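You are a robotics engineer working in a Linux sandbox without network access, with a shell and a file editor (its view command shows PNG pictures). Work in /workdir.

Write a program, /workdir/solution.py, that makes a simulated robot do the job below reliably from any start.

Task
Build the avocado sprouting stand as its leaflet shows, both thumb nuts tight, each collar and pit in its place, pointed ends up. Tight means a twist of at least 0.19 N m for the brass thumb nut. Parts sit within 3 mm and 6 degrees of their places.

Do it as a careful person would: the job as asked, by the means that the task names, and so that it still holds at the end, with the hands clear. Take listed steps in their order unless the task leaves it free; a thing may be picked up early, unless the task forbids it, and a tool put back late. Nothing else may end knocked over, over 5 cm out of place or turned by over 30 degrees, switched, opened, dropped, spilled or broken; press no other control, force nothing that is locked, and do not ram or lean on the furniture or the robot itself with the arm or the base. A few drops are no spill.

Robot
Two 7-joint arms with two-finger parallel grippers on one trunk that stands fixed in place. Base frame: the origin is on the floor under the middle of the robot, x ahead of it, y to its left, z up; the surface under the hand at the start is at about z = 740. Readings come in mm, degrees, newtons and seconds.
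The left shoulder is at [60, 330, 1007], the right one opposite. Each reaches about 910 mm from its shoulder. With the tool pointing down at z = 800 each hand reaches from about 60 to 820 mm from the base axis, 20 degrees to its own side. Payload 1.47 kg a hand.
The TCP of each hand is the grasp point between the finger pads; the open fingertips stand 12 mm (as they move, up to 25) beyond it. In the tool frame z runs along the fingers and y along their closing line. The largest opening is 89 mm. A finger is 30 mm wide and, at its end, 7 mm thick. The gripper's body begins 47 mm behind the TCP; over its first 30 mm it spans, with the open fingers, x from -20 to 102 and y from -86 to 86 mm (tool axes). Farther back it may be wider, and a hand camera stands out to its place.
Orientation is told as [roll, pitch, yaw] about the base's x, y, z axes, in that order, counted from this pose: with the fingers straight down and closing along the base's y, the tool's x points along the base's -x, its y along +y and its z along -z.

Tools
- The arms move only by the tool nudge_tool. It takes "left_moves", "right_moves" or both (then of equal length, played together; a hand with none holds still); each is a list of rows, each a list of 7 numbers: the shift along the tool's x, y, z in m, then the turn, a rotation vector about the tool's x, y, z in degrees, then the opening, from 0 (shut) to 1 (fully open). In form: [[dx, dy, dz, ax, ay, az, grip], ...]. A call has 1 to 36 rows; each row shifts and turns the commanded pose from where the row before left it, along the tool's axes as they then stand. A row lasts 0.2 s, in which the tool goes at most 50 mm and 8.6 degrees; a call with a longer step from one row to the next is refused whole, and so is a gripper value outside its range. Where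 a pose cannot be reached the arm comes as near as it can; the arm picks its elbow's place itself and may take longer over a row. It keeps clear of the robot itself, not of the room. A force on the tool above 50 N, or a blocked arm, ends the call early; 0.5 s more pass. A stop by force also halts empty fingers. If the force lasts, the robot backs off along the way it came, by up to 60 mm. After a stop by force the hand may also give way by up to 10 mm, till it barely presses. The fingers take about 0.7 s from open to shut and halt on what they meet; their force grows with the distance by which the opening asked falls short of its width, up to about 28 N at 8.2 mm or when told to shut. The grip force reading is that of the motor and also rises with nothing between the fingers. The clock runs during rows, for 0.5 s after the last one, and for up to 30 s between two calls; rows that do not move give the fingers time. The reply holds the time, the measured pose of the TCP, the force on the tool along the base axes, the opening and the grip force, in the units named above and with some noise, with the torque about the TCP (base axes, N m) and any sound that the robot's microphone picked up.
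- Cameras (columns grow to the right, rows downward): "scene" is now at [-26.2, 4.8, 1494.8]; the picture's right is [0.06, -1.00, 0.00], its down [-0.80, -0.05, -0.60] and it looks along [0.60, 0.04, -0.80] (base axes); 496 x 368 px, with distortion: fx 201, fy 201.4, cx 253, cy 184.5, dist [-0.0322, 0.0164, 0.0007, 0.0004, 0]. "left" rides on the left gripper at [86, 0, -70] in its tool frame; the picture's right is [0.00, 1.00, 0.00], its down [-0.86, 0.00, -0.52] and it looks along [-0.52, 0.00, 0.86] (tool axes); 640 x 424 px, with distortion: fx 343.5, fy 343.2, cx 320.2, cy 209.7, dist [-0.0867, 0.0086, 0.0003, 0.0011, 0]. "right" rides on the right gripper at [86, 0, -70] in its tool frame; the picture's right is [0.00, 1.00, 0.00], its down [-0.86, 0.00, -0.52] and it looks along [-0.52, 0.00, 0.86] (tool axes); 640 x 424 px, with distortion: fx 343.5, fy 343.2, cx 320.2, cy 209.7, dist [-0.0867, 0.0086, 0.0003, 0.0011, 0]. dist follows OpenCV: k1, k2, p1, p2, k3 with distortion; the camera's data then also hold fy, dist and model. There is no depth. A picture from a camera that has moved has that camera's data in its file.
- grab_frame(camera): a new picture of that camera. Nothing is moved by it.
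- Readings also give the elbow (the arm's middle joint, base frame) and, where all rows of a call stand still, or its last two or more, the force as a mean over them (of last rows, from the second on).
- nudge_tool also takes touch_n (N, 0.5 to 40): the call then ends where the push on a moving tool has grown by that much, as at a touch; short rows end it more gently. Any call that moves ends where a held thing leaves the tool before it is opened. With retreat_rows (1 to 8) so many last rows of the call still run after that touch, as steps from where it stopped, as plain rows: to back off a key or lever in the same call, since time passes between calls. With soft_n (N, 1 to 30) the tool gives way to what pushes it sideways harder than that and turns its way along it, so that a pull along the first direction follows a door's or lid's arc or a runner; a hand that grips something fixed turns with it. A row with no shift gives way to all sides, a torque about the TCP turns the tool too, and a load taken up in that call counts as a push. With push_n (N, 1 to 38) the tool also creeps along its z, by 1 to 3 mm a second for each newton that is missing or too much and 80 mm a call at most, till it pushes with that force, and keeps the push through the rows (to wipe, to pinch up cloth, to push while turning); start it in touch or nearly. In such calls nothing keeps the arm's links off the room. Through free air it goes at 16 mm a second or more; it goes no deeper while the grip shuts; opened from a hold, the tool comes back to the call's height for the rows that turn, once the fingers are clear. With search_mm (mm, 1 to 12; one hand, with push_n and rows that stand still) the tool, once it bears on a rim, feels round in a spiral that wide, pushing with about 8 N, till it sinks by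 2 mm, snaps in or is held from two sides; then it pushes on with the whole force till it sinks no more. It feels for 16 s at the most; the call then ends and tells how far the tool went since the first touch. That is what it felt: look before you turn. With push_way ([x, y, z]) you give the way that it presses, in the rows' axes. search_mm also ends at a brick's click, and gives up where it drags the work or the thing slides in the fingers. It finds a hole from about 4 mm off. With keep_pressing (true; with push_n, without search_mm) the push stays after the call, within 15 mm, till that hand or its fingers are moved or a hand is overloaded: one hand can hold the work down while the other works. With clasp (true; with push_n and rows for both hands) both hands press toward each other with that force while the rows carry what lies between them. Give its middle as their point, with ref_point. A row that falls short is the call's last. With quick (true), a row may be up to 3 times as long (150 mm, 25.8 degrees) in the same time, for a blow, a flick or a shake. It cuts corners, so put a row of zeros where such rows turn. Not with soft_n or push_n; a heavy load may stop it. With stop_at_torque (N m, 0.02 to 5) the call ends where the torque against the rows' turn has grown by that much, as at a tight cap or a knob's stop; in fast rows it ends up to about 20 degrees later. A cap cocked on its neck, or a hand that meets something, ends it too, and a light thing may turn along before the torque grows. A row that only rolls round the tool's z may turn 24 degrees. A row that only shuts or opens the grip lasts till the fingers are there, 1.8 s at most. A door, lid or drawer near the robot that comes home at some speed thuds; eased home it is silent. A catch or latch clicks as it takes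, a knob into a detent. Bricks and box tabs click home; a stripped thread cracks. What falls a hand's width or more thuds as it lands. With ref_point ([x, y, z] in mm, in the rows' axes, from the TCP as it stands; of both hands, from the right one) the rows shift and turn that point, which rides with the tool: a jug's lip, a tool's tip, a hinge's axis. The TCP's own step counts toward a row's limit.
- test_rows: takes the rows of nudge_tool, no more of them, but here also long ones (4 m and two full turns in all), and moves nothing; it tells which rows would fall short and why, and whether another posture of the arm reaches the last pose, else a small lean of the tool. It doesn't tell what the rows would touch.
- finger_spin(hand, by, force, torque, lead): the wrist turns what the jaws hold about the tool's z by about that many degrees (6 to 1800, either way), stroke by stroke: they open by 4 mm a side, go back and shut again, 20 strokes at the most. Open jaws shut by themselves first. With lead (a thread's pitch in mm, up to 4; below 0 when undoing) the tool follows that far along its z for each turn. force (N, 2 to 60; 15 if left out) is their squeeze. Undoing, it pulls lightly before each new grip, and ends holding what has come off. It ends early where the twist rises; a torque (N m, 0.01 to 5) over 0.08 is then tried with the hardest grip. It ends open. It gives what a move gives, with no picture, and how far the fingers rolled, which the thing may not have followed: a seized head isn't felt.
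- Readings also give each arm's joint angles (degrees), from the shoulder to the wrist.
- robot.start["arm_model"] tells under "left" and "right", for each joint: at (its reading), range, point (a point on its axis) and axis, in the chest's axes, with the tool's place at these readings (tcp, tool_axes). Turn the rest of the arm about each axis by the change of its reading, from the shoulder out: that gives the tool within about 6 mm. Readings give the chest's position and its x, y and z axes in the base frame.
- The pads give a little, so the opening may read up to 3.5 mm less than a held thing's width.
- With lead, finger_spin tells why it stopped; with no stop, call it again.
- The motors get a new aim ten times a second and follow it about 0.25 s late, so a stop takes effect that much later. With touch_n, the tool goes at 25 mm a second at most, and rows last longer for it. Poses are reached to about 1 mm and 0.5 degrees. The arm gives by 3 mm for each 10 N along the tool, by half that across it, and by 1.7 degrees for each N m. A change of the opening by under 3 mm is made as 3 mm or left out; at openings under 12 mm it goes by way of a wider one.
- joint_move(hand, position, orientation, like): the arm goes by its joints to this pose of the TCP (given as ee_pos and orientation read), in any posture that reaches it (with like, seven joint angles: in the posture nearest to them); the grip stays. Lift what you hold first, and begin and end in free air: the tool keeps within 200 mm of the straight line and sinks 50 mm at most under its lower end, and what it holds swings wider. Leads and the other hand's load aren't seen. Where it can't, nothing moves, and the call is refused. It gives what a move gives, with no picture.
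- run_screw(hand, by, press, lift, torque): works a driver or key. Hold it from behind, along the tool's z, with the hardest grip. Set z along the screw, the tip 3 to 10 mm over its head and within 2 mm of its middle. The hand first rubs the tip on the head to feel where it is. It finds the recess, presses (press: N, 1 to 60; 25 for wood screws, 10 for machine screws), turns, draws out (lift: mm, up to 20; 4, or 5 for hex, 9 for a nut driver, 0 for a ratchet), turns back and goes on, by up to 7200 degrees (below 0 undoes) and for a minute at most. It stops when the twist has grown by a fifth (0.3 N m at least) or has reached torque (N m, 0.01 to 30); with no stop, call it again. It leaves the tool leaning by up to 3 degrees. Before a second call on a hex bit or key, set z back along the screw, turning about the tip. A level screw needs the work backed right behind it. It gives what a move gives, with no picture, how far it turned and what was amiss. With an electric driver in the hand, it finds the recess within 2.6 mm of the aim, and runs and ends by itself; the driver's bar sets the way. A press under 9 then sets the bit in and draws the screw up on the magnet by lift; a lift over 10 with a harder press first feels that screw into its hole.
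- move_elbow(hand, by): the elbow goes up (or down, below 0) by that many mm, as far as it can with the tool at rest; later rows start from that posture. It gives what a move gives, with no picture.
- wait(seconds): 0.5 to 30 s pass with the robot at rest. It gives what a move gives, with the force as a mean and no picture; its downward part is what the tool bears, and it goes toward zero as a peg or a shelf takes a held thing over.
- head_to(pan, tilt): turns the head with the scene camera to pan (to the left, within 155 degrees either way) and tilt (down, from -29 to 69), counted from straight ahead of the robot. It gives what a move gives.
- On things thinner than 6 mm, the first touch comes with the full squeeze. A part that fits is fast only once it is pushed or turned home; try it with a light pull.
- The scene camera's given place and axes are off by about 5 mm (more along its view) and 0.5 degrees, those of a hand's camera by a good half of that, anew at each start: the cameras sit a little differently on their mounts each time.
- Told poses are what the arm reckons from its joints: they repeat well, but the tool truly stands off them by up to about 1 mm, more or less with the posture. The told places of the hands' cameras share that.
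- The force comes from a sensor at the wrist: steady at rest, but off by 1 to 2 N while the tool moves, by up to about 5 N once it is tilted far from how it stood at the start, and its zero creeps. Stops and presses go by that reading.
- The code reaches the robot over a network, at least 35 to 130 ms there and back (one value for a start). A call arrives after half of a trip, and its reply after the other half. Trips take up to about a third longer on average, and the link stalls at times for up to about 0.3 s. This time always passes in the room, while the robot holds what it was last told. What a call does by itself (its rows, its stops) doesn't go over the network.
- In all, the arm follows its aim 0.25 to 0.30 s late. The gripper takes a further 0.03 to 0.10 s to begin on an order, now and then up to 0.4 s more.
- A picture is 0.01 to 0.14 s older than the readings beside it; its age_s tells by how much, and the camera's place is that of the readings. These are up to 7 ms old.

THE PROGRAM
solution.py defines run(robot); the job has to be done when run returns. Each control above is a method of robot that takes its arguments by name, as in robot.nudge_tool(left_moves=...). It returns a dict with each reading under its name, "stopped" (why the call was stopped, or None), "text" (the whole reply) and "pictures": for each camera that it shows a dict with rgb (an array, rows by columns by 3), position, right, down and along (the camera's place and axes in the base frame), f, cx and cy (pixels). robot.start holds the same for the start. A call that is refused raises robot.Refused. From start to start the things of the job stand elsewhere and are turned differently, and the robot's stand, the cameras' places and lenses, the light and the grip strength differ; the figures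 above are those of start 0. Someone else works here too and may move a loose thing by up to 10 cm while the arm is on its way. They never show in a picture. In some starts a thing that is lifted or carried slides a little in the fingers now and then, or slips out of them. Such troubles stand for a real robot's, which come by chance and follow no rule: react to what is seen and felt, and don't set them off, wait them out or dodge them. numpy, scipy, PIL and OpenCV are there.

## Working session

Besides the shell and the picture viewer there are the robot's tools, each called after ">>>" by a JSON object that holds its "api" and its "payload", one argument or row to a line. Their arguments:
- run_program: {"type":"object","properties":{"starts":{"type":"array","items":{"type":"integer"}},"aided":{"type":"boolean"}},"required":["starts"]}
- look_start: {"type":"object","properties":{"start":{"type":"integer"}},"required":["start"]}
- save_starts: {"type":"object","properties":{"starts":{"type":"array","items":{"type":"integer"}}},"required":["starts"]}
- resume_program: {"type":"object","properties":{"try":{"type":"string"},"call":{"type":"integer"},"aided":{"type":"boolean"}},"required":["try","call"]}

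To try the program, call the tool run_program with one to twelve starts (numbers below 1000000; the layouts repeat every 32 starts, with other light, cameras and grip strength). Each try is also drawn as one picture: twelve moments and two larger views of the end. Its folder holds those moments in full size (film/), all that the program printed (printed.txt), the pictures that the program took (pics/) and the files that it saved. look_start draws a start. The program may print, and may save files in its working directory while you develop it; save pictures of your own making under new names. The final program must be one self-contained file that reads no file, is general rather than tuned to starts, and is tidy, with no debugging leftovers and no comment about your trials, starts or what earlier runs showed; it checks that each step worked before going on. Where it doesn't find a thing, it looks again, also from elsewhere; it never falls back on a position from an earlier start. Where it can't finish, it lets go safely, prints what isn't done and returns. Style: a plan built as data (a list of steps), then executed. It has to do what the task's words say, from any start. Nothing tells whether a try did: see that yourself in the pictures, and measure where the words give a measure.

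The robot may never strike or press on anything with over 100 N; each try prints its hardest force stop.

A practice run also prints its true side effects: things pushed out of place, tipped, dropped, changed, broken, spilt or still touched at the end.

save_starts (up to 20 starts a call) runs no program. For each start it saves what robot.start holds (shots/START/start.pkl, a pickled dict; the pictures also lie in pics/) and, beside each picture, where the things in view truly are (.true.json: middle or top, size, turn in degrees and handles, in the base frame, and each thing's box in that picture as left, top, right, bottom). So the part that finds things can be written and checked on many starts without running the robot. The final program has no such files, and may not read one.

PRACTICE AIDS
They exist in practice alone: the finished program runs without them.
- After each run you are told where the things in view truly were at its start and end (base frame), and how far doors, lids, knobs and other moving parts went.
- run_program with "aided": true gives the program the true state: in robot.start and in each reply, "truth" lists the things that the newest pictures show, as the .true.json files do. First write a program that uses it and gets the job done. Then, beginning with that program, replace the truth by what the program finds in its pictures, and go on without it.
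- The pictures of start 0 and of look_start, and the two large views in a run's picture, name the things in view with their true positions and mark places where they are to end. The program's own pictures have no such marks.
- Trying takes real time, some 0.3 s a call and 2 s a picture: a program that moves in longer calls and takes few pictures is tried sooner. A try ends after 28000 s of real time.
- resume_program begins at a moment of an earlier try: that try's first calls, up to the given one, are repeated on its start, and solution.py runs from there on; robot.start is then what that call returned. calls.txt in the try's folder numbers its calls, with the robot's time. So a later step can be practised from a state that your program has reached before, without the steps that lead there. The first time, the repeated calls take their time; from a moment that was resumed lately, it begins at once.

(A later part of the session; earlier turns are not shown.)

```bash
cd /workdir && ls -la src dev && wc -l src/*
```

```text
dev:
total 128
drwxr-xr-x 2 agent agent 4096 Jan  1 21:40 .
drwxr-xr-x 8 agent agent 4096 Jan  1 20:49 ..
-rw-r--r-- 1 agent agent 1742 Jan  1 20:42 basic.py
-rwxr-xr-x 1 agent agent  403 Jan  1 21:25 build.sh
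-rw-r--r-- 1 agent agent 4561 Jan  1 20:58 cal.pkl
-rw-r--r-- 1 agent agent 2000 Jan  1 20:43 cam.py
-rw-r--r-- 1 agent agent 2812 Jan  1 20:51 collect.py
-rw-r--r-- 1 agent agent 2475 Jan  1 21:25 env.py
-rwxr-xr-x 1 agent agent  272 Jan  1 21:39 lg.sh
-rw-r--r-- 1 agent agent  869 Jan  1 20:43 mont.py
-rw-r--r-- 1 agent agent  903 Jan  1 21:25 show.py
-rw-r--r-- 1 agent agent  983 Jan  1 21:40 side.py
-rw-r--r-- 1 agent agent 1174 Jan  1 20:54 t_cal.py
-rw-r--r-- 1 agent agent 1962 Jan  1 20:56 t_cal2.py
-rw-r--r-- 1 agent agent  736 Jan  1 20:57 t_cal3.py
-rw-r--r-- 1 agent agent  425 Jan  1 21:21 t_cal4.py
-rw-r--r-- 1 agent agent 1809 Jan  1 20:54 t_colour.py
-rw-r--r-- 1 agent agent 1885 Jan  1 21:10 t_find.py
-rw-r--r-- 1 agent agent 1146 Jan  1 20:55 t_fing.py
-rw-r--r-- 1 agent agent 1229 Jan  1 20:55 t_fing2.py
-rw-r--r-- 1 agent agent  708 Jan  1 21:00 t_fit.py
-rw-r--r-- 1 agent agent  824 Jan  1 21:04 t_lay.py
-rw-r--r-- 1 agent agent 1387 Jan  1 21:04 t_leaf.py
-rw-r--r-- 1 agent agent 1242 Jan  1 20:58 t_meas.py
-rw-r--r-- 1 agent agent  347 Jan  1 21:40 t_nut.py
-rw-r--r-- 1 agent agent  466 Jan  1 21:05 t_pine.py
-rw-r--r-- 1 agent agent 2477 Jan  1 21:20 t_plan.py
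-rw-r--r-- 1 agent agent 1031 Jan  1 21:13 t_stem.py
-rw-r--r-- 1 agent agent  753 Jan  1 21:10 t_tone.py
-rw-r--r-- 1 agent agent 3892 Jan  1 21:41 tail.py
-rw-r--r-- 1 agent agent  319 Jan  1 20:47 truth.py

src:
total 104
drwxr-xr-x 2 agent agent 4096 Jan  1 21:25 .
drwxr-xr-x 8 agent agent 4096 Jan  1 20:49 ..
-rw-r--r-- 1 agent agent  235 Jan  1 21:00 00_head.py
-rw-r--r-- 1 agent agent  998 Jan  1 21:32 05_sizes.py
-rw-r--r-- 1 agent agent 3153 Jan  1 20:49 10_geometry.py
-rw-r--r-- 1 agent agent 9496 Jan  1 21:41 20_picture.py
-rw-r--r-- 1 agent agent 3328 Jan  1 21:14 25_colour.py
-rw-r--r-- 1 agent agent 8170 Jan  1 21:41 30_models.py
-rw-r--r-- 1 agent agent 2539 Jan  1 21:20 35_calibration.py
-rw-r--r-- 1 agent agent 9357 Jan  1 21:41 40_finding.py
-rw-r--r-- 1 agent agent 6860 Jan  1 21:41 50_hand.py
-rw-r--r-- 1 agent agent 5150 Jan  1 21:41 60_scene.py
-rw-r--r-- 1 agent agent 8370 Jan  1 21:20 70_planning.py
-rw-r--r-- 1 agent agent 8826 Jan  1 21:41 80_building.py
-rw-r--r-- 1 agent agent 1293 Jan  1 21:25 90_plan.py
   10 src/00_head.py
   33 src/05_sizes.py
  111 src/10_geometry.py
  198 src/20_picture.py
   52 src/25_colour.py
  148 src/30_models.py
   47 src/35_calibration.py
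  165 src/40_finding.py
  157 src/50_hand.py
  108 src/60_scene.py
  162 src/70_planning.py
  191 src/80_building.py
   29 src/90_plan.py
 1411 total
```

```bash
cd /workdir && cat src/00_head* src/05_sizes* src/10_geometry* src/20_picture*
```

```text
"""Build the avocado sprouting stand as its leaflet shows."""

import functools
import math

import cv2
import numpy as np
from scipy import ndimage
from scipy.optimize import least_squares
from scipy.spatial.transform import Rotation
# ---------------------------------------------------------------- sizes (mm)
# Each part's frame stands at the middle of its foot, with z along its height.

TABLE = 740.0
BASE_HEIGHT = 22.0
POST_X = 130.0
VASE_X = 78.0
STAKE_SPOT = (39.0, 21.0)
TENON = 15.0
POST_SHOULDER = 73.0
POST_HEIGHT = 92.0
RAIL_THICKNESS = 9.0
RAIL_Z = BASE_HEIGHT - TENON + POST_SHOULDER
RAIL_TOP = RAIL_Z + RAIL_THICKNESS
VASE_Z = 18.0
VASE_HEIGHT = 100.0
SPIGOT = 7.0
COLLAR_HEIGHT = 18.0
COLLAR_Z = VASE_Z + VASE_HEIGHT - SPIGOT
PIT_Z = COLLAR_Z + 7.0
PIT_BELLY = 17.0
PIT_PROFILE = ((0, 3), (1, 6.5), (3, 10.3), (6, 13.7), (10, 16.2), (14, 17.3), (17, 17.5), (21, 17.1), (26, 15.6),
               (31, 13.0), (36, 9.3), (40, 5.4), (43, 1.5))
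STAKE_Z = 4.0
STAKE_LENGTH = 200.0
HOLDER_FLOOR = 5.0
RACK_SEATS = {"bare": (-10.0, 0.0, 47.0), "sprouted": (50.0, 0.0, 47.0), "stake": (86.0, 0.0, 12.0)}

FULL_OPENING = 88.8
ARM_SPAN = 648.9
WRIST_BACK = 246.8
WRIST_ASIDE = 76.0
CAMERA_SEAT = np.array([86.0, 0.0, -70.0])
# ---------------------------------------------------------------- geometry

TOOL_DOWN = np.diag([-1.0, 1.0, -1.0])
UP = np.array([0.0, 0.0, 1.0])


class Trouble(Exception):
    """A step did not work out."""


def unit(v):
    return v / np.maximum(np.linalg.norm(v, axis=-1, keepdims=True), 1e-9)


def wrap(angle, period=360.0):
    return (angle + period / 2) % period - period / 2


def heading(v):
    return math.degrees(math.atan2(v[1], v[0]))


def compass(yaw):
    return np.array([math.cos(math.radians(yaw)), math.sin(math.radians(yaw)), 0.0])


def angle_between(a, b):
    return math.degrees(math.acos(np.clip(unit(a) @ unit(b), -1.0, 1.0)))


def rotation(vector):
    """The rotation matrix of a rotation vector in degrees."""
    return cv2.Rodrigues(np.radians(np.array(vector, float)))[0]


def rotation_vector(matrix):
    return Rotation.from_matrix(matrix).as_rotvec(degrees=True)


def swing(a, b):
    """The smallest rotation that takes direction a to direction b."""
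    return rotation(unit(np.cross(a, b)) * angle_between(a, b))


def frame(position=(0, 0, 0), turn=None):
    pose = np.eye(4)
    pose[:3, 3] = position
    if turn is not None:
        pose[:3, :3] = turn
    return pose


def flat(x, y, z, yaw=0.0):
    return frame((x, y, z), rotation((0, 0, yaw)))


def offset(six):
    """A pose from a shift (mm) and a rotation vector (degrees)."""
    return frame(six[:3], rotation(six[3:]))


def inverse(pose):
    return frame(-pose[:3, :3].T @ pose[:3, 3], pose[:3, :3].T)


def moved(pose, points):
    return np.asarray(points, float) @ pose[:3, :3].T + pose[:3, 3]


def shifted(pose, by):
    return frame(pose[:3, 3] + by, pose[:3, :3])


def gap(a, b):
    """The level distance between two poses."""
    return float(np.linalg.norm(a[:2, 3] - b[:2, 3]))


def tilt(pose):
    return angle_between(pose[:3, 2], UP)


def tool_turn(yaw, pitch=0.0, roll=0.0):
    """A tool orientation. A positive pitch lifts the camera's side and aims the fingers that way."""
    return rotation((0, 0, yaw)) @ rotation((roll, pitch, 0)) @ TOOL_DOWN


def tool_angles(turn):
    """The yaw, pitch and roll that tool_turn takes."""
    yaw = heading((swing(turn[:, 2], -UP) @ turn @ TOOL_DOWN)[:, 0])
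    roll, pitch, _ = rotation_vector(rotation((0, 0, -yaw)) @ turn @ TOOL_DOWN)
    return np.array([yaw, pitch, roll])


def ring(radius, z, centre=(0.0, 0.0), count=32):
    a = np.arange(count) * 2 * np.pi / count
    return np.c_[centre[0] + radius * np.cos(a), centre[1] + radius * np.sin(a), np.full(count, float(z))]


def rectangle(half_x, half_y, z, centre=(0.0, 0.0)):
    return np.array([[centre[0] + i * half_x, centre[1] + j * half_y, z]
                     for i, j in ((1, -1), (1, 1), (-1, 1), (-1, -1))], float)


def lattice(xs, ys, zs, spacing=1e9):
    """Points over the surface of a box; by default its corners."""
    axes = [np.linspace(lo, hi, max(2, int(math.ceil(abs(hi - lo) / spacing)) + 1)) for lo, hi in (xs, ys, zs)]
    points = np.stack(np.meshgrid(*axes, indexing="ij"), -1)
    outer = np.ones(points.shape[:3], bool)
    outer[1:-1, 1:-1, 1:-1] = False
    return points[outer]
# ---------------------------------------------------------------- pictures and edge fitting


class Picture:
    """One camera frame. Its pose follows the latest calibration: the camera's shift and turn on its mount, then the arm's offset."""

    def __init__(self, data, mount, tool=None, opening=0.0):
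        self.rgb = np.asarray(data["rgb"])
        u, _, vt = np.linalg.svd(np.array([data["right"], data["down"], data["along"]], float).T)
        self.told = frame(data["position"], u @ vt)
        self.focal = np.array([data["f"], data.get("fy", data["f"])], float)
        self.centre = np.array([data["cx"], data["cy"]], float)
        self.distortion = np.array(data.get("dist", np.zeros(5)), float)
        self.mount, self.told_tool, self.opening = mount, tool, opening
        self.smooth = cv2.GaussianBlur(self.rgb.astype(np.float32), (0, 0), 0.6)
        self.cache = {}

    @property
    def pose(self):
        return self.mounted(self.mount)

    def mounted(self, mount):
        return shifted(self.told @ offset(mount[:6]), mount[6:])

    @property
    def tool(self):
        return shifted(self.told_tool, self.mount[6:])

    @property
    def eye(self):
        return self.pose[:3, 3]

    def pixels(self, points, pose=None):
        pose = self.pose if pose is None else pose
        q = (np.asarray(points, float) - pose[:3, 3]) @ pose[:3, :3]
        depth = np.maximum(q[..., 2], 1.0)
        x, y = q[..., 0] / depth, q[..., 1] / depth
        k1, k2, p1, p2, k3 = self.distortion
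        r2 = np.minimum(x * x + y * y, 3.0)
        gain = 1 + r2 * (k1 + r2 * (k2 + r2 * k3))
        bent = np.stack([x * gain + 2 * p1 * x * y + p2 * (r2 + 2 * x * x),
                         y * gain + p1 * (r2 + 2 * y * y) + 2 * p2 * x * y], -1)
        return bent * self.focal + self.centre

    def rays(self, pixels):
        pixels = np.asarray(pixels, float)
        plain = cv2.undistortPointsIter(((pixels - self.centre) / self.focal).reshape(-1, 1, 2), np.eye(3),
                                        self.distortion, None, None, (3, 30, 1e-7)).reshape(-1, 2)
        return unit(np.c_[plain, np.ones(len(plain))] @ self.pose[:3, :3].T).reshape(pixels.shape[:-1] + (3,))

    def on_level(self, pixels, z):
        rays = self.rays(pixels)
        return self.eye + rays * ((z - self.eye[2]) / np.minimum(rays[..., 2], -0.02))[..., None]

    def sample(self, image, pixels, outside=0.0):
        pixels = np.clip(pixels, -1e4, 1e4).astype(np.float32)
        grid = pixels if pixels.ndim == 3 else pixels.reshape(1, -1, 2)
        values = cv2.remap(image, grid[..., 0], grid[..., 1], cv2.INTER_LINEAR, borderValue=outside)
        return values.reshape(pixels.shape[:-1] + image.shape[2:])

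    def cover(self, pieces, grow=0):
        """The mask of what convex pieces, given by their corner points, cover."""
        mask = np.zeros(self.rgb.shape[:2], np.uint8)
        pose = self.pose
        for points in pieces:
            points = points[(points - pose[:3, 3]) @ pose[:3, 2] > 12]
            if len(points) > 2:
                corners = np.clip(self.pixels(points, pose), -3000, 3000) * 16
                cv2.fillConvexPoly(mask, cv2.convexHull(corners.astype(np.int32)), 1, shift=4)
        return cv2.dilate(mask, np.ones((2 * grow + 1,) * 2, np.uint8)) > 0

    @property
    def clear(self):
        """1 where neither the fingers nor the picture's border are in the way."""
        if "clear" not in self.cache:
            mask = np.zeros(self.rgb.shape[:2], np.float32)
            mask[3:-3, 3:-3] = 1
            mask[self.cover([moved(self.tool, p) for p in finger_pieces(self.opening)], 4)] = 0
            self.cache["clear"] = mask
        return self.cache["clear"]

    def layer(self, name):
        if name not in self.cache:
            self.cache[name] = LAYERS[name](self).astype(np.float32)
        return self.cache[name]


class Edges:
    """Points on a model's edges (in its own frame), their directions, and the layer that is high to their left."""

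    def __init__(self, points, tangents, layer):
        self.points, self.tangents, self.layer = points, tangents, layer


def loop_edges(corners, layer, spacing=2.0, trim=0.0, inward=True):
    """Edges along a closed loop that runs anticlockwise as the camera sees it."""
    corners = corners if inward else corners[::-1]
    points, tangents = [], []
    for a, b in zip(corners, np.roll(corners, -1, 0)):
        length = np.linalg.norm(b - a)
        if length > 2 * trim + 1e-6:
            count = max(1, int((length - 2 * trim) / spacing))
            along = trim + (np.arange(count) + 0.5) / count * (length - 2 * trim)
            points.append(a + np.outer(along / length, b - a))
            tangents.append(np.tile((b - a) / length, (count, 1)))
    if not points:
        return Edges(np.zeros((0, 3)), np.zeros((0, 3)), layer)
    return Edges(np.vstack(points), np.vstack(tangents), layer)


def outline_edges(picture, pose, pieces, spacing=2.0):
    """The silhouette of a body made of convex pieces, each given as (corner points, layer)."""
    to_camera = inverse(picture.pose) @ pose

    def plain(points):
        q = moved(to_camera, points)
        return (1000 * q[:, :2] / np.maximum(q[:, 2:], 1.0)).astype(np.float32)

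    hulls = [points[cv2.convexHull(plain(points), clockwise=True, returnPoints=False)[:, 0]] for points, _ in pieces]
    result = []
    for index, (hull, (_, layer)) in enumerate(zip(hulls, pieces)):
        if layer is None:
            continue
        edges = loop_edges(hull, layer, spacing)
        keep = np.ones(len(edges.points), bool)
        for other in hulls[:index] + hulls[index + 1:]:
            a = plain(other)
            along = unit(np.roll(a, -1, 0) - a)
            apart = plain(edges.points)[:, None] - a
            keep &= (along[:, 0] * apart[..., 1] - along[:, 1] * apart[..., 0]).max(1) > 5
        result.append(Edges(edges.points[keep], edges.tangents[keep], layer))
    return result


class Matches:
    """Where a model's edge points were found in one picture."""

    def __init__(self, picture, pose, edge_sets, reach, clear=None):
        self.picture = picture
        clear = picture.clear if clear is None else clear
        steps = np.arange(-reach - 3.0, reach + 3.01, 0.5)
        found = [np.zeros((0, 8))]
        self.offered = 0
        for edges in edge_sets:
            if not len(edges.points):
                continue
            at = picture.pixels(moved(pose, edges.points))
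            along = unit(picture.pixels(moved(pose, edges.points + 0.2 * edges.tangents)) - at)
            normal = np.c_[-along[:, 1], along[:, 0]]
            lines = at[:, None] + steps[:, None] * normal[:, None]
            free = picture.sample(clear, lines) > 0.99
            usable = ndimage.minimum_filter1d(free, 9, axis=1) & (np.abs(steps) <= reach)
            usable &= usable[:, [len(steps) // 2]]
            self.offered += int(usable.any(1).sum())
            fall = -ndimage.gaussian_filter1d(picture.sample(picture.layer(edges.layer), lines), 2.0, 1, 1) * 7
            fall = np.where(usable, fall, 0)
            rows = np.arange(len(at))
            best = np.argmax(np.minimum(fall, 1.0 + 0.1 * fall) * (1 - 0.3 * (steps / reach) ** 2), 1)
            strength = fall[rows, best]
            slope = np.linalg.norm(ndimage.gaussian_filter1d(picture.sample(picture.smooth, lines), 1.2, 1, 1), axis=2)
            near = np.abs(np.arange(len(steps)) - best[:, None]) <= 2
            peak = np.clip(np.argmax(slope * near, 1), 1, len(steps) - 2)
            before, top, after = (slope[rows, peak + k] for k in (-1, 0, 1))
            shift = steps[peak] + 0.5 * np.clip(0.5 * (after - before) / np.maximum(2 * top - before - after, 1e-6), -1, 1)
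            weight = np.clip((strength - 0.1) / 0.4, 0, 1)
            found.append(np.c_[edges.points, at + shift[:, None] * normal, normal, weight][weight > 0])
        found = np.vstack(found)
        self.points, self.targets, self.normals, self.weights = found[:, :3], found[:, 3:5], found[:, 5:7], found[:, 7]

    def misses(self, pose, camera=None):
        return np.sum((self.picture.pixels(moved(pose, self.points), camera) - self.targets) * self.normals, 1)

    def residuals(self, pose, scale, camera=None):
        """Robust residuals: far misses count for little."""
        misses = self.misses(pose, camera)
        return np.sign(misses) * np.sqrt(self.weights * np.log1p((misses / scale) ** 2)) * scale

    def support(self, pose):
        return float(np.sum((np.abs(self.misses(pose)) < 1.2) * np.minimum(2 * self.weights, 1)))


def fit_pose(pictures, edges_of, place, spread, reaches=(8, 4, 2), masks=None):
    """Fit place(x) to the pictures, with x expected within spread of zero. Gives the pose and the share of edges that agree."""
    spread = np.asarray(spread, float)
    x = np.zeros(len(spread))
    masks = masks or [None] * len(pictures)
    for reach in reaches:
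        pose = place(x)
        matches = [Matches(p, pose, edges_of(p, pose), reach, m) for p, m in zip(pictures, masks)]
        scale = max(0.6, reach / 4)

        def residuals(y):
            trial = place(y)
            return np.concatenate([m.residuals(trial, scale) for m in matches] + [y / spread])

        x = least_squares(residuals, x, x_scale=spread, diff_step=None, max_nfev=12).x
    pose = place(x)
    return pose, sum(m.support(pose) for m in matches) / max(sum(m.offered for m in matches), 25)
```

```bash
cd /workdir && cat src/25_colour* src/30_models* src/35_calibration* src/40_finding*
```

```text
# ---------------------------------------------------------------- colours


def ramp(values, zero, one):
    return np.clip((values - zero) / (one - zero), 0.0, 1.0)


def tone(picture):
    """Redness, blueness and lightness (all logarithmic), counted from the table top's colour in this picture."""
    logs = np.log(picture.smooth + 8)
    values = np.dstack([logs[..., 0] - logs[..., 1], logs[..., 2] - logs[..., 1], logs[..., 1]])
    rows, columns = np.mgrid[2:values.shape[0]:5, 2:values.shape[1]:5]
    spots = picture.on_level(np.dstack([columns, rows]), TABLE)
    some = cv2.blur(values, (3, 3))[rows, columns]
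    grey = ((np.abs(some[..., :2] - (-0.01, -0.04)).max(2) < 0.14) & (picture.clear[rows, columns] > 0)
            & (some[..., 2] > math.log(55)) & (some[..., 2] < math.log(240)))
    near = grey & (spots[..., 0] > 240) & (spots[..., 0] < 800) & (np.abs(spots[..., 1]) < 560)
    some = some[near if near.sum() > 150 else grey]
    if len(some) < 20:
        return values - (-0.01, -0.04, 5.0)
    counts, reds, blues = np.histogram2d(some[:, 0], some[:, 1], 50, [[-0.25, 0.25]] * 2)
    i, j = np.unravel_index(ndimage.gaussian_filter(counts, 1.5).argmax(), counts.shape)
    return values - np.median(some[np.hypot(some[:, 0] - reds[i] - 0.005, some[:, 1] - blues[j] - 0.005) < 0.04], 0)


def by_tone(rule):
    return lambda picture: rule(*cv2.split(picture.layer("tone")))


LAYERS = {
    "tone": tone,
    "dark": by_tone(lambda red, blue, light: -1.5 * light),
    "black": by_tone(lambda red, blue, light: ramp(light, -0.5, -1.1)),
    "warm": by_tone(lambda red, blue, light: ramp(red, 0.02, 0.2)),
    "walnut": by_tone(lambda red, blue, light: ramp(red, 0.06, 0.18) * ramp(blue + 0.9 * red, -0.14, -0.05)
                      * ramp(light, 0.25, 0.0)),
    "pine": by_tone(lambda red, blue, light: ramp(blue, -0.12, -0.24) * ramp(blue, -0.7, -0.55)
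                    * ramp(blue + 1.3 * red, 0.03, -0.04) * ramp(red, -0.02, 0.04)),
    "paper": by_tone(lambda red, blue, light: cv2.morphologyEx(ramp(light, 0.08, 0.32) * ramp(blue, -0.25, -0.15),
                                                               cv2.MORPH_CLOSE, np.ones((5, 5)))),
    "table": by_tone(lambda red, blue, light: ramp(np.hypot(red, 0.6 * blue), 0.1, 0.06) * ramp(light, -0.7, -0.5)),
    "brass": by_tone(lambda red, blue, light: ramp(blue, -0.35, -0.7) * ramp(red, -0.05, 0.03)),
    "yellow": by_tone(lambda red, blue, light: ramp(blue, -0.35, -0.65) * ramp(red, -0.05, 0.03)),
    "teal": by_tone(lambda red, blue, light: ramp(red, -0.15, -0.42) * ramp(blue, -0.3, -0.15)),
    "white": by_tone(lambda red, blue, light: ramp(light, -0.05, 0.3) * ramp(np.hypot(red - 0.02, blue + 0.03), 0.17, 0.09)),
    "glass": by_tone(lambda red, blue, light: ramp(-red - 0.6 * blue, 0.005, 0.08) * ramp(-red - 0.6 * blue, 0.35, 0.25)
                     * ramp(red, 0.06, 0.02)),
    "pit": by_tone(lambda red, blue, light: ramp(red, 0.2, 0.34) * ramp(blue, -0.22, -0.34) * ramp(blue, -0.75, -0.6)),
    "stem": by_tone(lambda red, blue, light: ramp(red, 0.12, 0.04) * ramp(blue, -0.08, -0.3) * ramp(light, 0.1, -0.15)),
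    "root": by_tone(lambda red, blue, light: ramp(blue, -0.06, -0.16) * ramp(light, -0.4, -0.1) * ramp(red, 0.2, 0.14)),
    "bamboo": by_tone(lambda red, blue, light: ramp(blue, -0.15, -0.5)),
}
# ---------------------------------------------------------------- shapes


def finger_reach(opening):
    """How far the fingertips stand beyond the TCP; they swing forward on their links as they close."""
    return math.sqrt(55.0 ** 2 - (opening / 2 - 8.9) ** 2) - 30.0


def finger_pieces(opening, spacing=1e9):
    """The fingers as convex pieces in the tool's frame."""
    tip, inner = finger_reach(opening) - 1.5, opening / 2
    pieces = [lattice((-15, 15), (inner, inner + 7), (tip - 38, tip), spacing),
              lattice((-12, 12), (inner + 7, inner + 13), (tip - 40, tip - 10), spacing),
              lattice((-15, 15), (inner + 3, inner + 20), (tip - 54, tip - 35), spacing),
              lattice((-10, 10), (inner + 16, inner + 34), (tip - 66, tip - 44), 2 * spacing),
              lattice((-9, 9), (inner + 30, inner + 46), (tip - 84, tip - 56), 2 * spacing)]
    return pieces + [p * (1, -1, 1) for p in pieces]


GRIPPER_BODY = np.vstack([lattice((-21, 28), (-52, 52), (-80, -47), 14), lattice((-38, 38), (-52, 52), (-160, -80), 25),
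                          lattice((-58, -33), (-20, 20), (-120, -82), 14), lattice((74, 110), (-16, 16), (-100, -62), 14),
                          lattice((38, 74), (-6, 6), (-122, -92), 16)]
                         + [ring(46, z, count=12) for z in (-180, -210, -240, -270)])


@functools.lru_cache(maxsize=None)
def gripper_cloud(opening):
    return np.vstack(finger_pieces(opening, 8) + [GRIPPER_BODY])


def drum(radius, low, high, centre=(0.0, 0.0)):
    return np.vstack([ring(radius, low, centre), ring(radius, high, centre)])


def block(half_x, half_y, low, high, centre=(0.0, 0.0)):
    return np.vstack([rectangle(half_x, half_y, low, centre), rectangle(half_x, half_y, high, centre)])


class Solid:
    """An upright cylinder (one half size) or box (two) that the grippers keep clear of."""

    def __init__(self, halves, low, high, seat=np.eye(4)):
        self.halves = np.atleast_1d(np.array(halves, float))
        self.half_height = (high - low) / 2
        self.seat = seat @ frame((0, 0, (low + high) / 2))
        self.corners = moved(self.seat, block(self.halves[0], self.halves[-1], -self.half_height, self.half_height))

    def distance(self, points, pose):
        return float(self.distances(points, pose).min())

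    def distances(self, points, pose):
        """How far each point is from this solid; below zero if inside."""
        q = np.abs(moved(inverse(pose @ self.seat), points))
        sides = np.linalg.norm(q[:, :2], axis=1, keepdims=True) if len(self.halves) == 1 else q[:, :2]
        beyond = np.c_[sides - self.halves, q[:, 2] - self.half_height]
        return np.linalg.norm(np.maximum(beyond, 0), axis=1) + np.minimum(beyond.max(1), 0)

    def cloud(self):
        h = self.half_height
        if len(self.halves) == 2:
            return moved(self.seat, lattice(*[(-half, half) for half in self.halves], (-h, h), 14))
        rings = [ring(self.halves[0], z, count=4 + int(self.halves[0] / 2)) for z in np.linspace(-h, h, 2 + int(h / 8))]
        return moved(self.seat, np.vstack(rings))


class Kind:
    """What a sort of thing looks like and how it is held.

    pieces: its convex pieces, each with the colour layer that shows it (or None).
    solids: the room that it takes up.
    slices: (height, half sizes) of level cuts through it, to find it by.
    rims: outlines of dark holes in its upper face. bores: (radius, from, to, centre) of holes to see through.
    width: its width between the pads. low: the height on it that the fingers reach down to.
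    sides: in how many turns about its axis it is the same (0 if round).
    """

    def __init__(self, pieces, solids, slices=(), rims=(), bores=(), width=0.0, low=0.0, sides=0, spacing=1.5, layer=None):
        self.pieces, self.solids, self.slices, self.rims, self.bores = pieces, solids, slices, rims, bores
        self.width, self.low, self.sides, self.spacing = width, low, sides, spacing
        self.layer = layer or pieces[0][1]
        self.height = max(points[:, 2].max() for points, _ in pieces)
        self.cloud = np.vstack([solid.cloud() for solid in solids])

    def shape(self, pose):
        return [moved(pose, points) for points, _ in self.pieces]

    def edges(self, picture, pose):
        edges = outline_edges(picture, pose, self.pieces, self.spacing)
        eye = moved(inverse(pose), picture.eye)
        for corners in self.rims:
            if eye[2] > corners[0, 2] + 15:
                edges.append(loop_edges(corners, "dark", 1.0, 1.5 if len(corners) == 4 else 0.0))
        for radius, low, high, centre in self.bores:
            bore = loop_edges(ring(radius, high, centre, 48), self.layer, 4.0, inward=False)
            wall_in_view = np.sum((bore.points[:, :2] - centre) * (eye - bore.points)[:, :2], 1) < 0
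            bore.points[wall_in_view, 2] = low
            through = bore.points + (eye - bore.points) * ((low + high - 2 * bore.points[:, 2:]) / (eye[2] - bore.points[:, 2:]))
            seen = np.linalg.norm(through[:, :2] - centre, axis=1) < radius
            edges.append(Edges(bore.points[seen], bore.tangents[seen], self.layer))
        return edges


def collar_kind(colour):
    return Kind([(drum(28, SPIGOT, COLLAR_HEIGHT), colour), (drum(19.5, 0, SPIGOT), None)],
                [Solid(28, SPIGOT, COLLAR_HEIGHT), Solid(19.5, 0, SPIGOT)], [(15, 27)], width=56, low=3.5)


def pit_kind(root, stem, leaves):
    pieces = [(np.vstack([ring(radius, z, count=24) for z, radius in PIT_PROFILE]), "pit")]
    solids = [Solid(12, 0, 6), Solid(17.5, 6, 27), Solid(12, 27, 43)]
    if stem:
        pieces += [(drum(2, -root, 0), "root"), (drum(1.8, 43, 43 + stem), "stem")]
        solids += [Solid(4, -root, 0), Solid(4, 43, 43 + stem)]
    if leaves:
        solids.append(Solid(leaves, 43 + stem, 63 + stem))
    return Kind(pieces, solids, [(PIT_BELLY, 16)], width=35, low=PIT_BELLY - 4)


def board_kind(half_x, half_y, height, layer="pine", **more):
    return Kind([(block(half_x, half_y, 0, height), layer)], [Solid((half_x, half_y), 0, height)],
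                [(height, (half_x, half_y))], **{"sides": 2, "spacing": 3.0, **more})


LEAFLET_FACE = frame((0, -10, 0), rotation((-28, 0, 0)))
LEAFLET = Kind([(moved(LEAFLET_FACE, block(210, 0.5, 0, 297)), "paper")],
               [Solid((210, 4), 0, 297, LEAFLET_FACE), Solid((190, 70), 0, 100, frame((0, 115, 0)))],
               [(0, (210, 10))], spacing=6.0)
REST = board_kind(141, 39, 6)
REST.solids += [Solid((5, 39), 6, 17.5, frame((x, 0, 0))) for x in (-110, 110)]
HOLDER = board_kind(48, 20, 20)
RACK = board_kind(100, 25.5, 52)
BASE = board_kind(147, 42, BASE_HEIGHT, "walnut", width=84, low=3, sides=1,
                  rims=[rectangle(7.25, 7.25, BASE_HEIGHT, (x, 0)) for x in (-POST_X, POST_X)]
                  + [ring(3.5, BASE_HEIGHT, STAKE_SPOT, 16)])
RAIL = board_kind(145, 30, RAIL_THICKNESS, "walnut", width=60, low=1.5, sides=1,
                  bores=[(23.75, 0, RAIL_THICKNESS, (x, 0)) for x in (-VASE_X, 0, VASE_X)])
STAND = Kind([*BASE.pieces, (block(145, 30, RAIL_Z, RAIL_TOP), "walnut")], BASE.solids, BASE.slices,
             bores=[(radius, RAIL_Z, RAIL_TOP, centre) for radius, _, _, centre in RAIL.bores], spacing=3.0)
POST = Kind([(block(10, 10, TENON, POST_SHOULDER), "dark"), (block(7, 7, 0, TENON), None),
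             (drum(3, POST_SHOULDER, POST_HEIGHT), None)],
            [Solid((7, 7), 0, TENON), Solid((10, 10), TENON, POST_SHOULDER), Solid(3, POST_SHOULDER, POST_HEIGHT)],
            [(30, 10), (50, 10), (68, 10)], width=20, low=48, sides=4, layer="walnut")
NUT = Kind([(np.vstack([drum(12, 3.6, 14.8), ring(11, 16)]), "brass")], [Solid(12, 0, 16)], [(14, 12)], width=24, low=3.5)
VASE = Kind([(drum(23, 0, VASE_HEIGHT), "glass")], [Solid(23, 0, VASE_HEIGHT)], [(5, 22), (50, 22), (97, 22)],
            width=46, low=76, spacing=2.5)
STAKE = Kind([(drum(3, 0, STAKE_LENGTH), "bamboo")], [Solid(3, 0, STAKE_LENGTH)], width=6, low=176, spacing=2.5)
COLLARS = {colour: collar_kind(colour) for colour in ("white", "teal", "yellow")}
PITS = {"bare": pit_kind(0, 0, 0), "sprouted": pit_kind(26, 22, 0), "leafy": pit_kind(39, 58, 23)}
# ---------------------------------------------------------------- calibration


def fingertip_edges(opening):
    """The edges of the open fingers that a hand's camera sees against the table."""
    tip = finger_reach(opening) - 1.8
    share = np.linspace(0, 1, 12)[:, None]
    edges = []
    for side in (1, -1):
        y = side * opening / 2
        for ends in (((-14.1, y, tip - 22), (-14.1, y, tip - 4)), ((-10, y, tip), (11, y, tip)),
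                     ((15, y + side * 1.5, tip), (15, y + side * 5, tip))):
            a, b = np.array(ends[::-side], float)
            edges.append(Edges(a + share * (b - a), np.tile(unit(b - a), (len(share), 1)), "black"))
    return edges


def calibrate(pictures, mounts, base):
    """Fit both hands' mounts to their own fingers and to the stand's base. Gives the base's pose and the share of edges that agree."""
    everywhere = np.ones(pictures[0].rgb.shape[:2], np.float32)
    sides = [int(picture.mount is mounts[1]) for picture in pictures]
    spread = np.r_[np.tile([3, 3, 6, 0.4, 0.4, 0.4, 1, 1, 1.5], 2), 10, 10, 3, np.full(3 * len(pictures), 0.3)]
    x = np.r_[mounts[0], mounts[1], np.zeros(len(spread) - 18)]

    def bases(y):
        return [shifted(base @ flat(y[18], y[19], 0, y[20]), slack) for slack in y[21:].reshape(-1, 3)]

    for finger_range, base_range in ((30, 0), (12, 12), (6, 6), (3, 3), (2, 2)):
        fingers = [Matches(p, p.tool, fingertip_edges(p.opening), finger_range, everywhere) for p in pictures]
        boards = [Matches(p, pose, BASE.edges(p, pose) if base_range else [], max(base_range, 1))
                  for p, pose in zip(pictures, bases(x))]

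        def residuals(y):
            terms = [y / spread]
            for picture, side, finger, board, pose in zip(pictures, sides, fingers, boards, bases(y)):
                mount = y[9 * side:9 * side + 9]
                camera = picture.mounted(mount)
                terms.append(0.7 * finger.residuals(shifted(picture.told_tool, mount[6:]), max(1.0, finger_range / 3), camera))
                terms.append(board.residuals(pose, max(0.5, base_range / 4), camera))
            return np.concatenate(terms)

        x = least_squares(residuals, x, x_scale=spread, max_nfev=8).x
        mounts[0][:], mounts[1][:] = x[:9], x[9:18]
        for picture in pictures:
            picture.cache.pop("clear", None)
    agreement = sum(m.support(pose) for m, pose in zip(boards, bases(x))) / max(sum(m.offered for m in boards), 100)
    return base @ flat(x[18], x[19], 0, x[20]), agreement
# ---------------------------------------------------------------- finding things

BOARD_YAWS = np.arange(0, 180, 4)


def second(pair):
    return pair[1]


def best_of(fits, least):
    """A list with the best pose, if its merit is enough."""
    return [pose for pose, merit in sorted(fits, key=second)[-1:] if merit > least]


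class Views:
    """A set of pictures, laid out over a stretch of the table to find things in."""

    CELL = 3.0

    def __init__(self, pictures, xs=(250, 1010), ys=(-600, 660), screens=()):
        self.pictures, self.screens = pictures, screens
        self.masks = [picture.clear.copy() for picture in pictures]
        self.spots = np.stack(np.meshgrid(np.arange(*xs, self.CELL), np.arange(*ys, self.CELL), indexing="ij"), -1)
        self.allowed = np.ones(self.spots.shape[:2], bool)

    def table_top(self):
        """The corners of the table's top, which is the widest grey stretch in view."""
        total, weight = self.level("table", TABLE)
        labels, _ = ndimage.label(ndimage.binary_opening(total > 0.6 * weight + 0.1, iterations=4))
        widest = labels == np.bincount(labels[labels > 0], minlength=2).argmax()
        if widest.sum() < 1000:
            raise Trouble("the table's top is not in view")
        return cv2.convexHull(self.spots[widest].astype(np.float32))[:, 0]

    def keep_within(self, corners, margin):
        along = unit(np.roll(corners, -1, 0) - corners)
        apart = self.spots[:, :, None] - corners
        self.allowed &= (along[:, 0] * apart[..., 1] - along[:, 1] * apart[..., 0]).min(2) > margin

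    def hide(self, pieces):
        """Leave out what these pieces cover."""
        for picture, mask in zip(self.pictures, self.masks):
            mask[picture.cover(pieces, 2)] = 0

    def level(self, layer, z):
        """A layer's mean over the pictures as if all lay at height z, and where it is seen at all."""
        points = np.dstack([self.spots, np.full(self.spots.shape[:2], z)])
        total, count = np.zeros((2,) + points.shape[:2], np.float32)
        for picture, mask in zip(self.pictures, self.masks):
            pixels = picture.pixels(points)
            seen = picture.sample(mask, pixels)
            total += seen * picture.sample(picture.layer(layer), pixels)
            count += seen
        weight = np.minimum(count, 2)
        return total / np.maximum(count, 1e-3) * weight, weight

    def fill(self, level, halves, yaw, band):
        """At each spot the layer's mean within a disc or rectangle there, or else in a band around it."""
        halves = np.atleast_1d(halves)
        steps = np.arange(-int(np.linalg.norm(halves + 10) / self.CELL), int(np.linalg.norm(halves + 10) / self.CELL) + 1)
        q = np.abs(np.dstack(np.meshgrid(steps, steps, indexing="ij")) * self.CELL @ rotation((0, 0, yaw))[:2, :2])
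        beyond = np.linalg.norm(q, axis=2) - halves[0] if len(halves) == 1 else (q - halves).max(2)
        kernel = ((beyond > 3) & (beyond < 10) if band else beyond < -2).astype(np.float32)
        total, weight = (cv2.filter2D(part, -1, kernel / kernel.sum(), borderType=cv2.BORDER_CONSTANT) for part in level)
        return (total + 0.1 * band) / (weight + 0.2)

    def guesses(self, kind, foot, count, yaws=(0,)):
        """The likeliest places of a thing that stands upright at this height, each as (score, pose)."""
        levels = [self.level(kind.layer, foot + z) for z, _ in kind.slices]
        scores = np.array([np.min([self.fill(level, halves, yaw, False) for level, (_, halves) in zip(levels, kind.slices)], 0)
                           - self.fill(levels[-1], kind.slices[-1][1], yaw, True) for yaw in yaws])
        best, turn = scores.max(0) * self.allowed, scores.argmax(0)
        found = []
        while len(found) < count and best.max() > 0.15:
            at = np.unravel_index(best.argmax(), best.shape)
            found.append((float(best[at]), flat(*self.spots[at], foot, yaws[turn[at]])))
            best[np.linalg.norm(self.spots - self.spots[at], axis=2) < 1.6 * np.min(kind.slices[0][1])] = 0
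        return found

    def mean(self, layer, points):
        """A layer's mean at each point over the pictures that show it."""
        pixels = [picture.pixels(points) for picture in self.pictures]
        seen = np.array([p.sample(mask, at) for p, mask, at in zip(self.pictures, self.masks, pixels)])
        values = np.array([p.sample(p.layer(layer), at) for p, at in zip(self.pictures, pixels)])
        return (seen * values).sum(0) / (seen.sum(0) + 0.2)

    def edges_in_view(self, kind, picture, pose):
        """A thing's edges, but for those that other things screen from the camera."""
        result = []
        for edges in kind.edges(picture, pose):
            points = moved(pose, edges.points)
            sight = (points + np.arange(8, 260, 5.0)[:, None, None] * unit(picture.eye - points)).reshape(-1, 3)
            free = np.ones(len(sight), bool)
            for thing in self.screens:
                for solid, (low, high) in zip(thing.kind.solids, thing.bounds()):
                    near = ((sight > low - 2) & (sight < high + 2)).all(1)
                    free[near] &= solid.distances(sight[near], thing.pose) > 2
            free = free.reshape(-1, max(len(points), 1)).all(0)[:len(points)]
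            result.append(Edges(edges.points[free], edges.tangents[free], edges.layer))
        return result

    def fit(self, kind, pose, spread=(10, 10, 0.3, 0.01, 0.01, 10), reaches=(8, 4, 2)):
        """Fit a thing's outline near a pose; spread is in the base's axes. Gives the pose and the share of edges that agree."""
        middle = moved(pose, (0, 0, kind.slices[0][0] if kind.slices else 0))
        showing = [i for i, p in enumerate(self.pictures) if p.sample(p.clear, p.pixels(moved(pose, kind.cloud))).mean() > 0.15]
        if not showing:
            return pose, 0.0
        showing = sorted(showing, key=lambda i: np.linalg.norm(self.pictures[i].eye - middle))[:5]
        return fit_pose([self.pictures[i] for i in showing], lambda picture, at: self.edges_in_view(kind, picture, at),
                        lambda x: frame(middle) @ offset(x) @ frame(-middle) @ pose,
                        spread, reaches, [self.masks[i] for i in showing])

    def find(self, kind, foot=TABLE, count=1, yaws=(0,), least=0.24, **fitting):
        """The poses of up to so many upright things of a kind, as far as their outlines bear them out."""
        fits = []
        for score, guess in self.guesses(kind, foot, count + 3, yaws):
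            turns = (0, 30, 60) if kind.sides == 4 else (0,)
            pose, agreement = max((self.fit(kind, guess @ flat(0, 0, 0, yaw), **fitting) for yaw in turns), key=second)
            fits.append((pose, score * math.sqrt(agreement)))
        found = []
        for pose, merit in sorted(fits, key=second, reverse=True):
            if merit > least and all(gap(pose, other) > kind.width - 4 for other in found):
                found.append(pose)
        return found[:count]

    def facing(self, kind, pose):
        """A board's pose, turned end for end if its stake hole lies on the other side."""

        def contrast(trial):
            hole, around = (self.mean("dark", moved(trial, ring(radius, kind.height, STAKE_SPOT, 12))) for radius in (2, 6.5))
            return np.abs(hole - np.median(around)).mean()

        return max((pose, pose @ flat(0, 0, 0, 180)), key=contrast)

    def find_leaflet(self):
        return self.find(LEAFLET, yaws=np.arange(-110, -69, 2), spread=(30, 30, 0.3, 0.01, 0.01, 10), reaches=(24, 12, 6, 3), least=0.1)

    def find_base(self):
        return [self.facing(BASE, pose) for pose in self.find(BASE, yaws=BOARD_YAWS, spread=(10, 10, 1, 0.01, 0.01, 10))]

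    def find_rail(self):
        """The rail may lie aslant on other things."""
        fits = [self.fit(RAIL, guess @ frame(turn=rotation((roll, 0, 0))), (10, 10, 10, 10, 10, 10), (12, 6, 3, 2))
                for _, guess in self.guesses(RAIL, TABLE + 10, 2, BOARD_YAWS) for roll in (0, -20, 20)]
        return [self.facing(RAIL, pose) for pose in best_of(fits, 0.4)]

    def find_rack(self):
        """The rack is told by the two pits that stand in it."""
        pits = self.find(PITS["bare"], TABLE + RACK_SEATS["bare"][2], 3)
        guesses = [flat(*pit[:2, 3], TABLE, heading(other[:3, 3] - pit[:3, 3])) @ frame((-RACK_SEATS["bare"][0], 0, 0))
                   for pit in pits for other in pits if 50 < gap(pit, other) < 70]
        return best_of([self.fit(RACK, guess) for guess in guesses], 0.3)

    def find_lying_pit(self, kind):
        """A pit on its side, with its leaves to tell which way it points."""
        fits = []
        for score, guess in self.guesses(kind, TABLE, 3):
            belly = moved(guess, (0, 0, PIT_BELLY))
            stem, root = np.linspace(30, kind.height - PIT_BELLY + 10, 16)[:, None], np.linspace(-50, -22, 8)[:, None]
            yaw = max(range(0, 360, 3), key=lambda yaw: self.mean("stem", belly + stem * compass(yaw)).sum()
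                      + self.mean("root", belly + root * compass(yaw)).sum())
            pose = frame(belly - PIT_BELLY * compass(yaw), swing(UP, compass(yaw)))
            pose, agreement = self.fit(kind, pose, (10, 10, 5, 8, 8, 8))
            fits.append((pose, score * agreement))
        return best_of(fits, 0.2)
```

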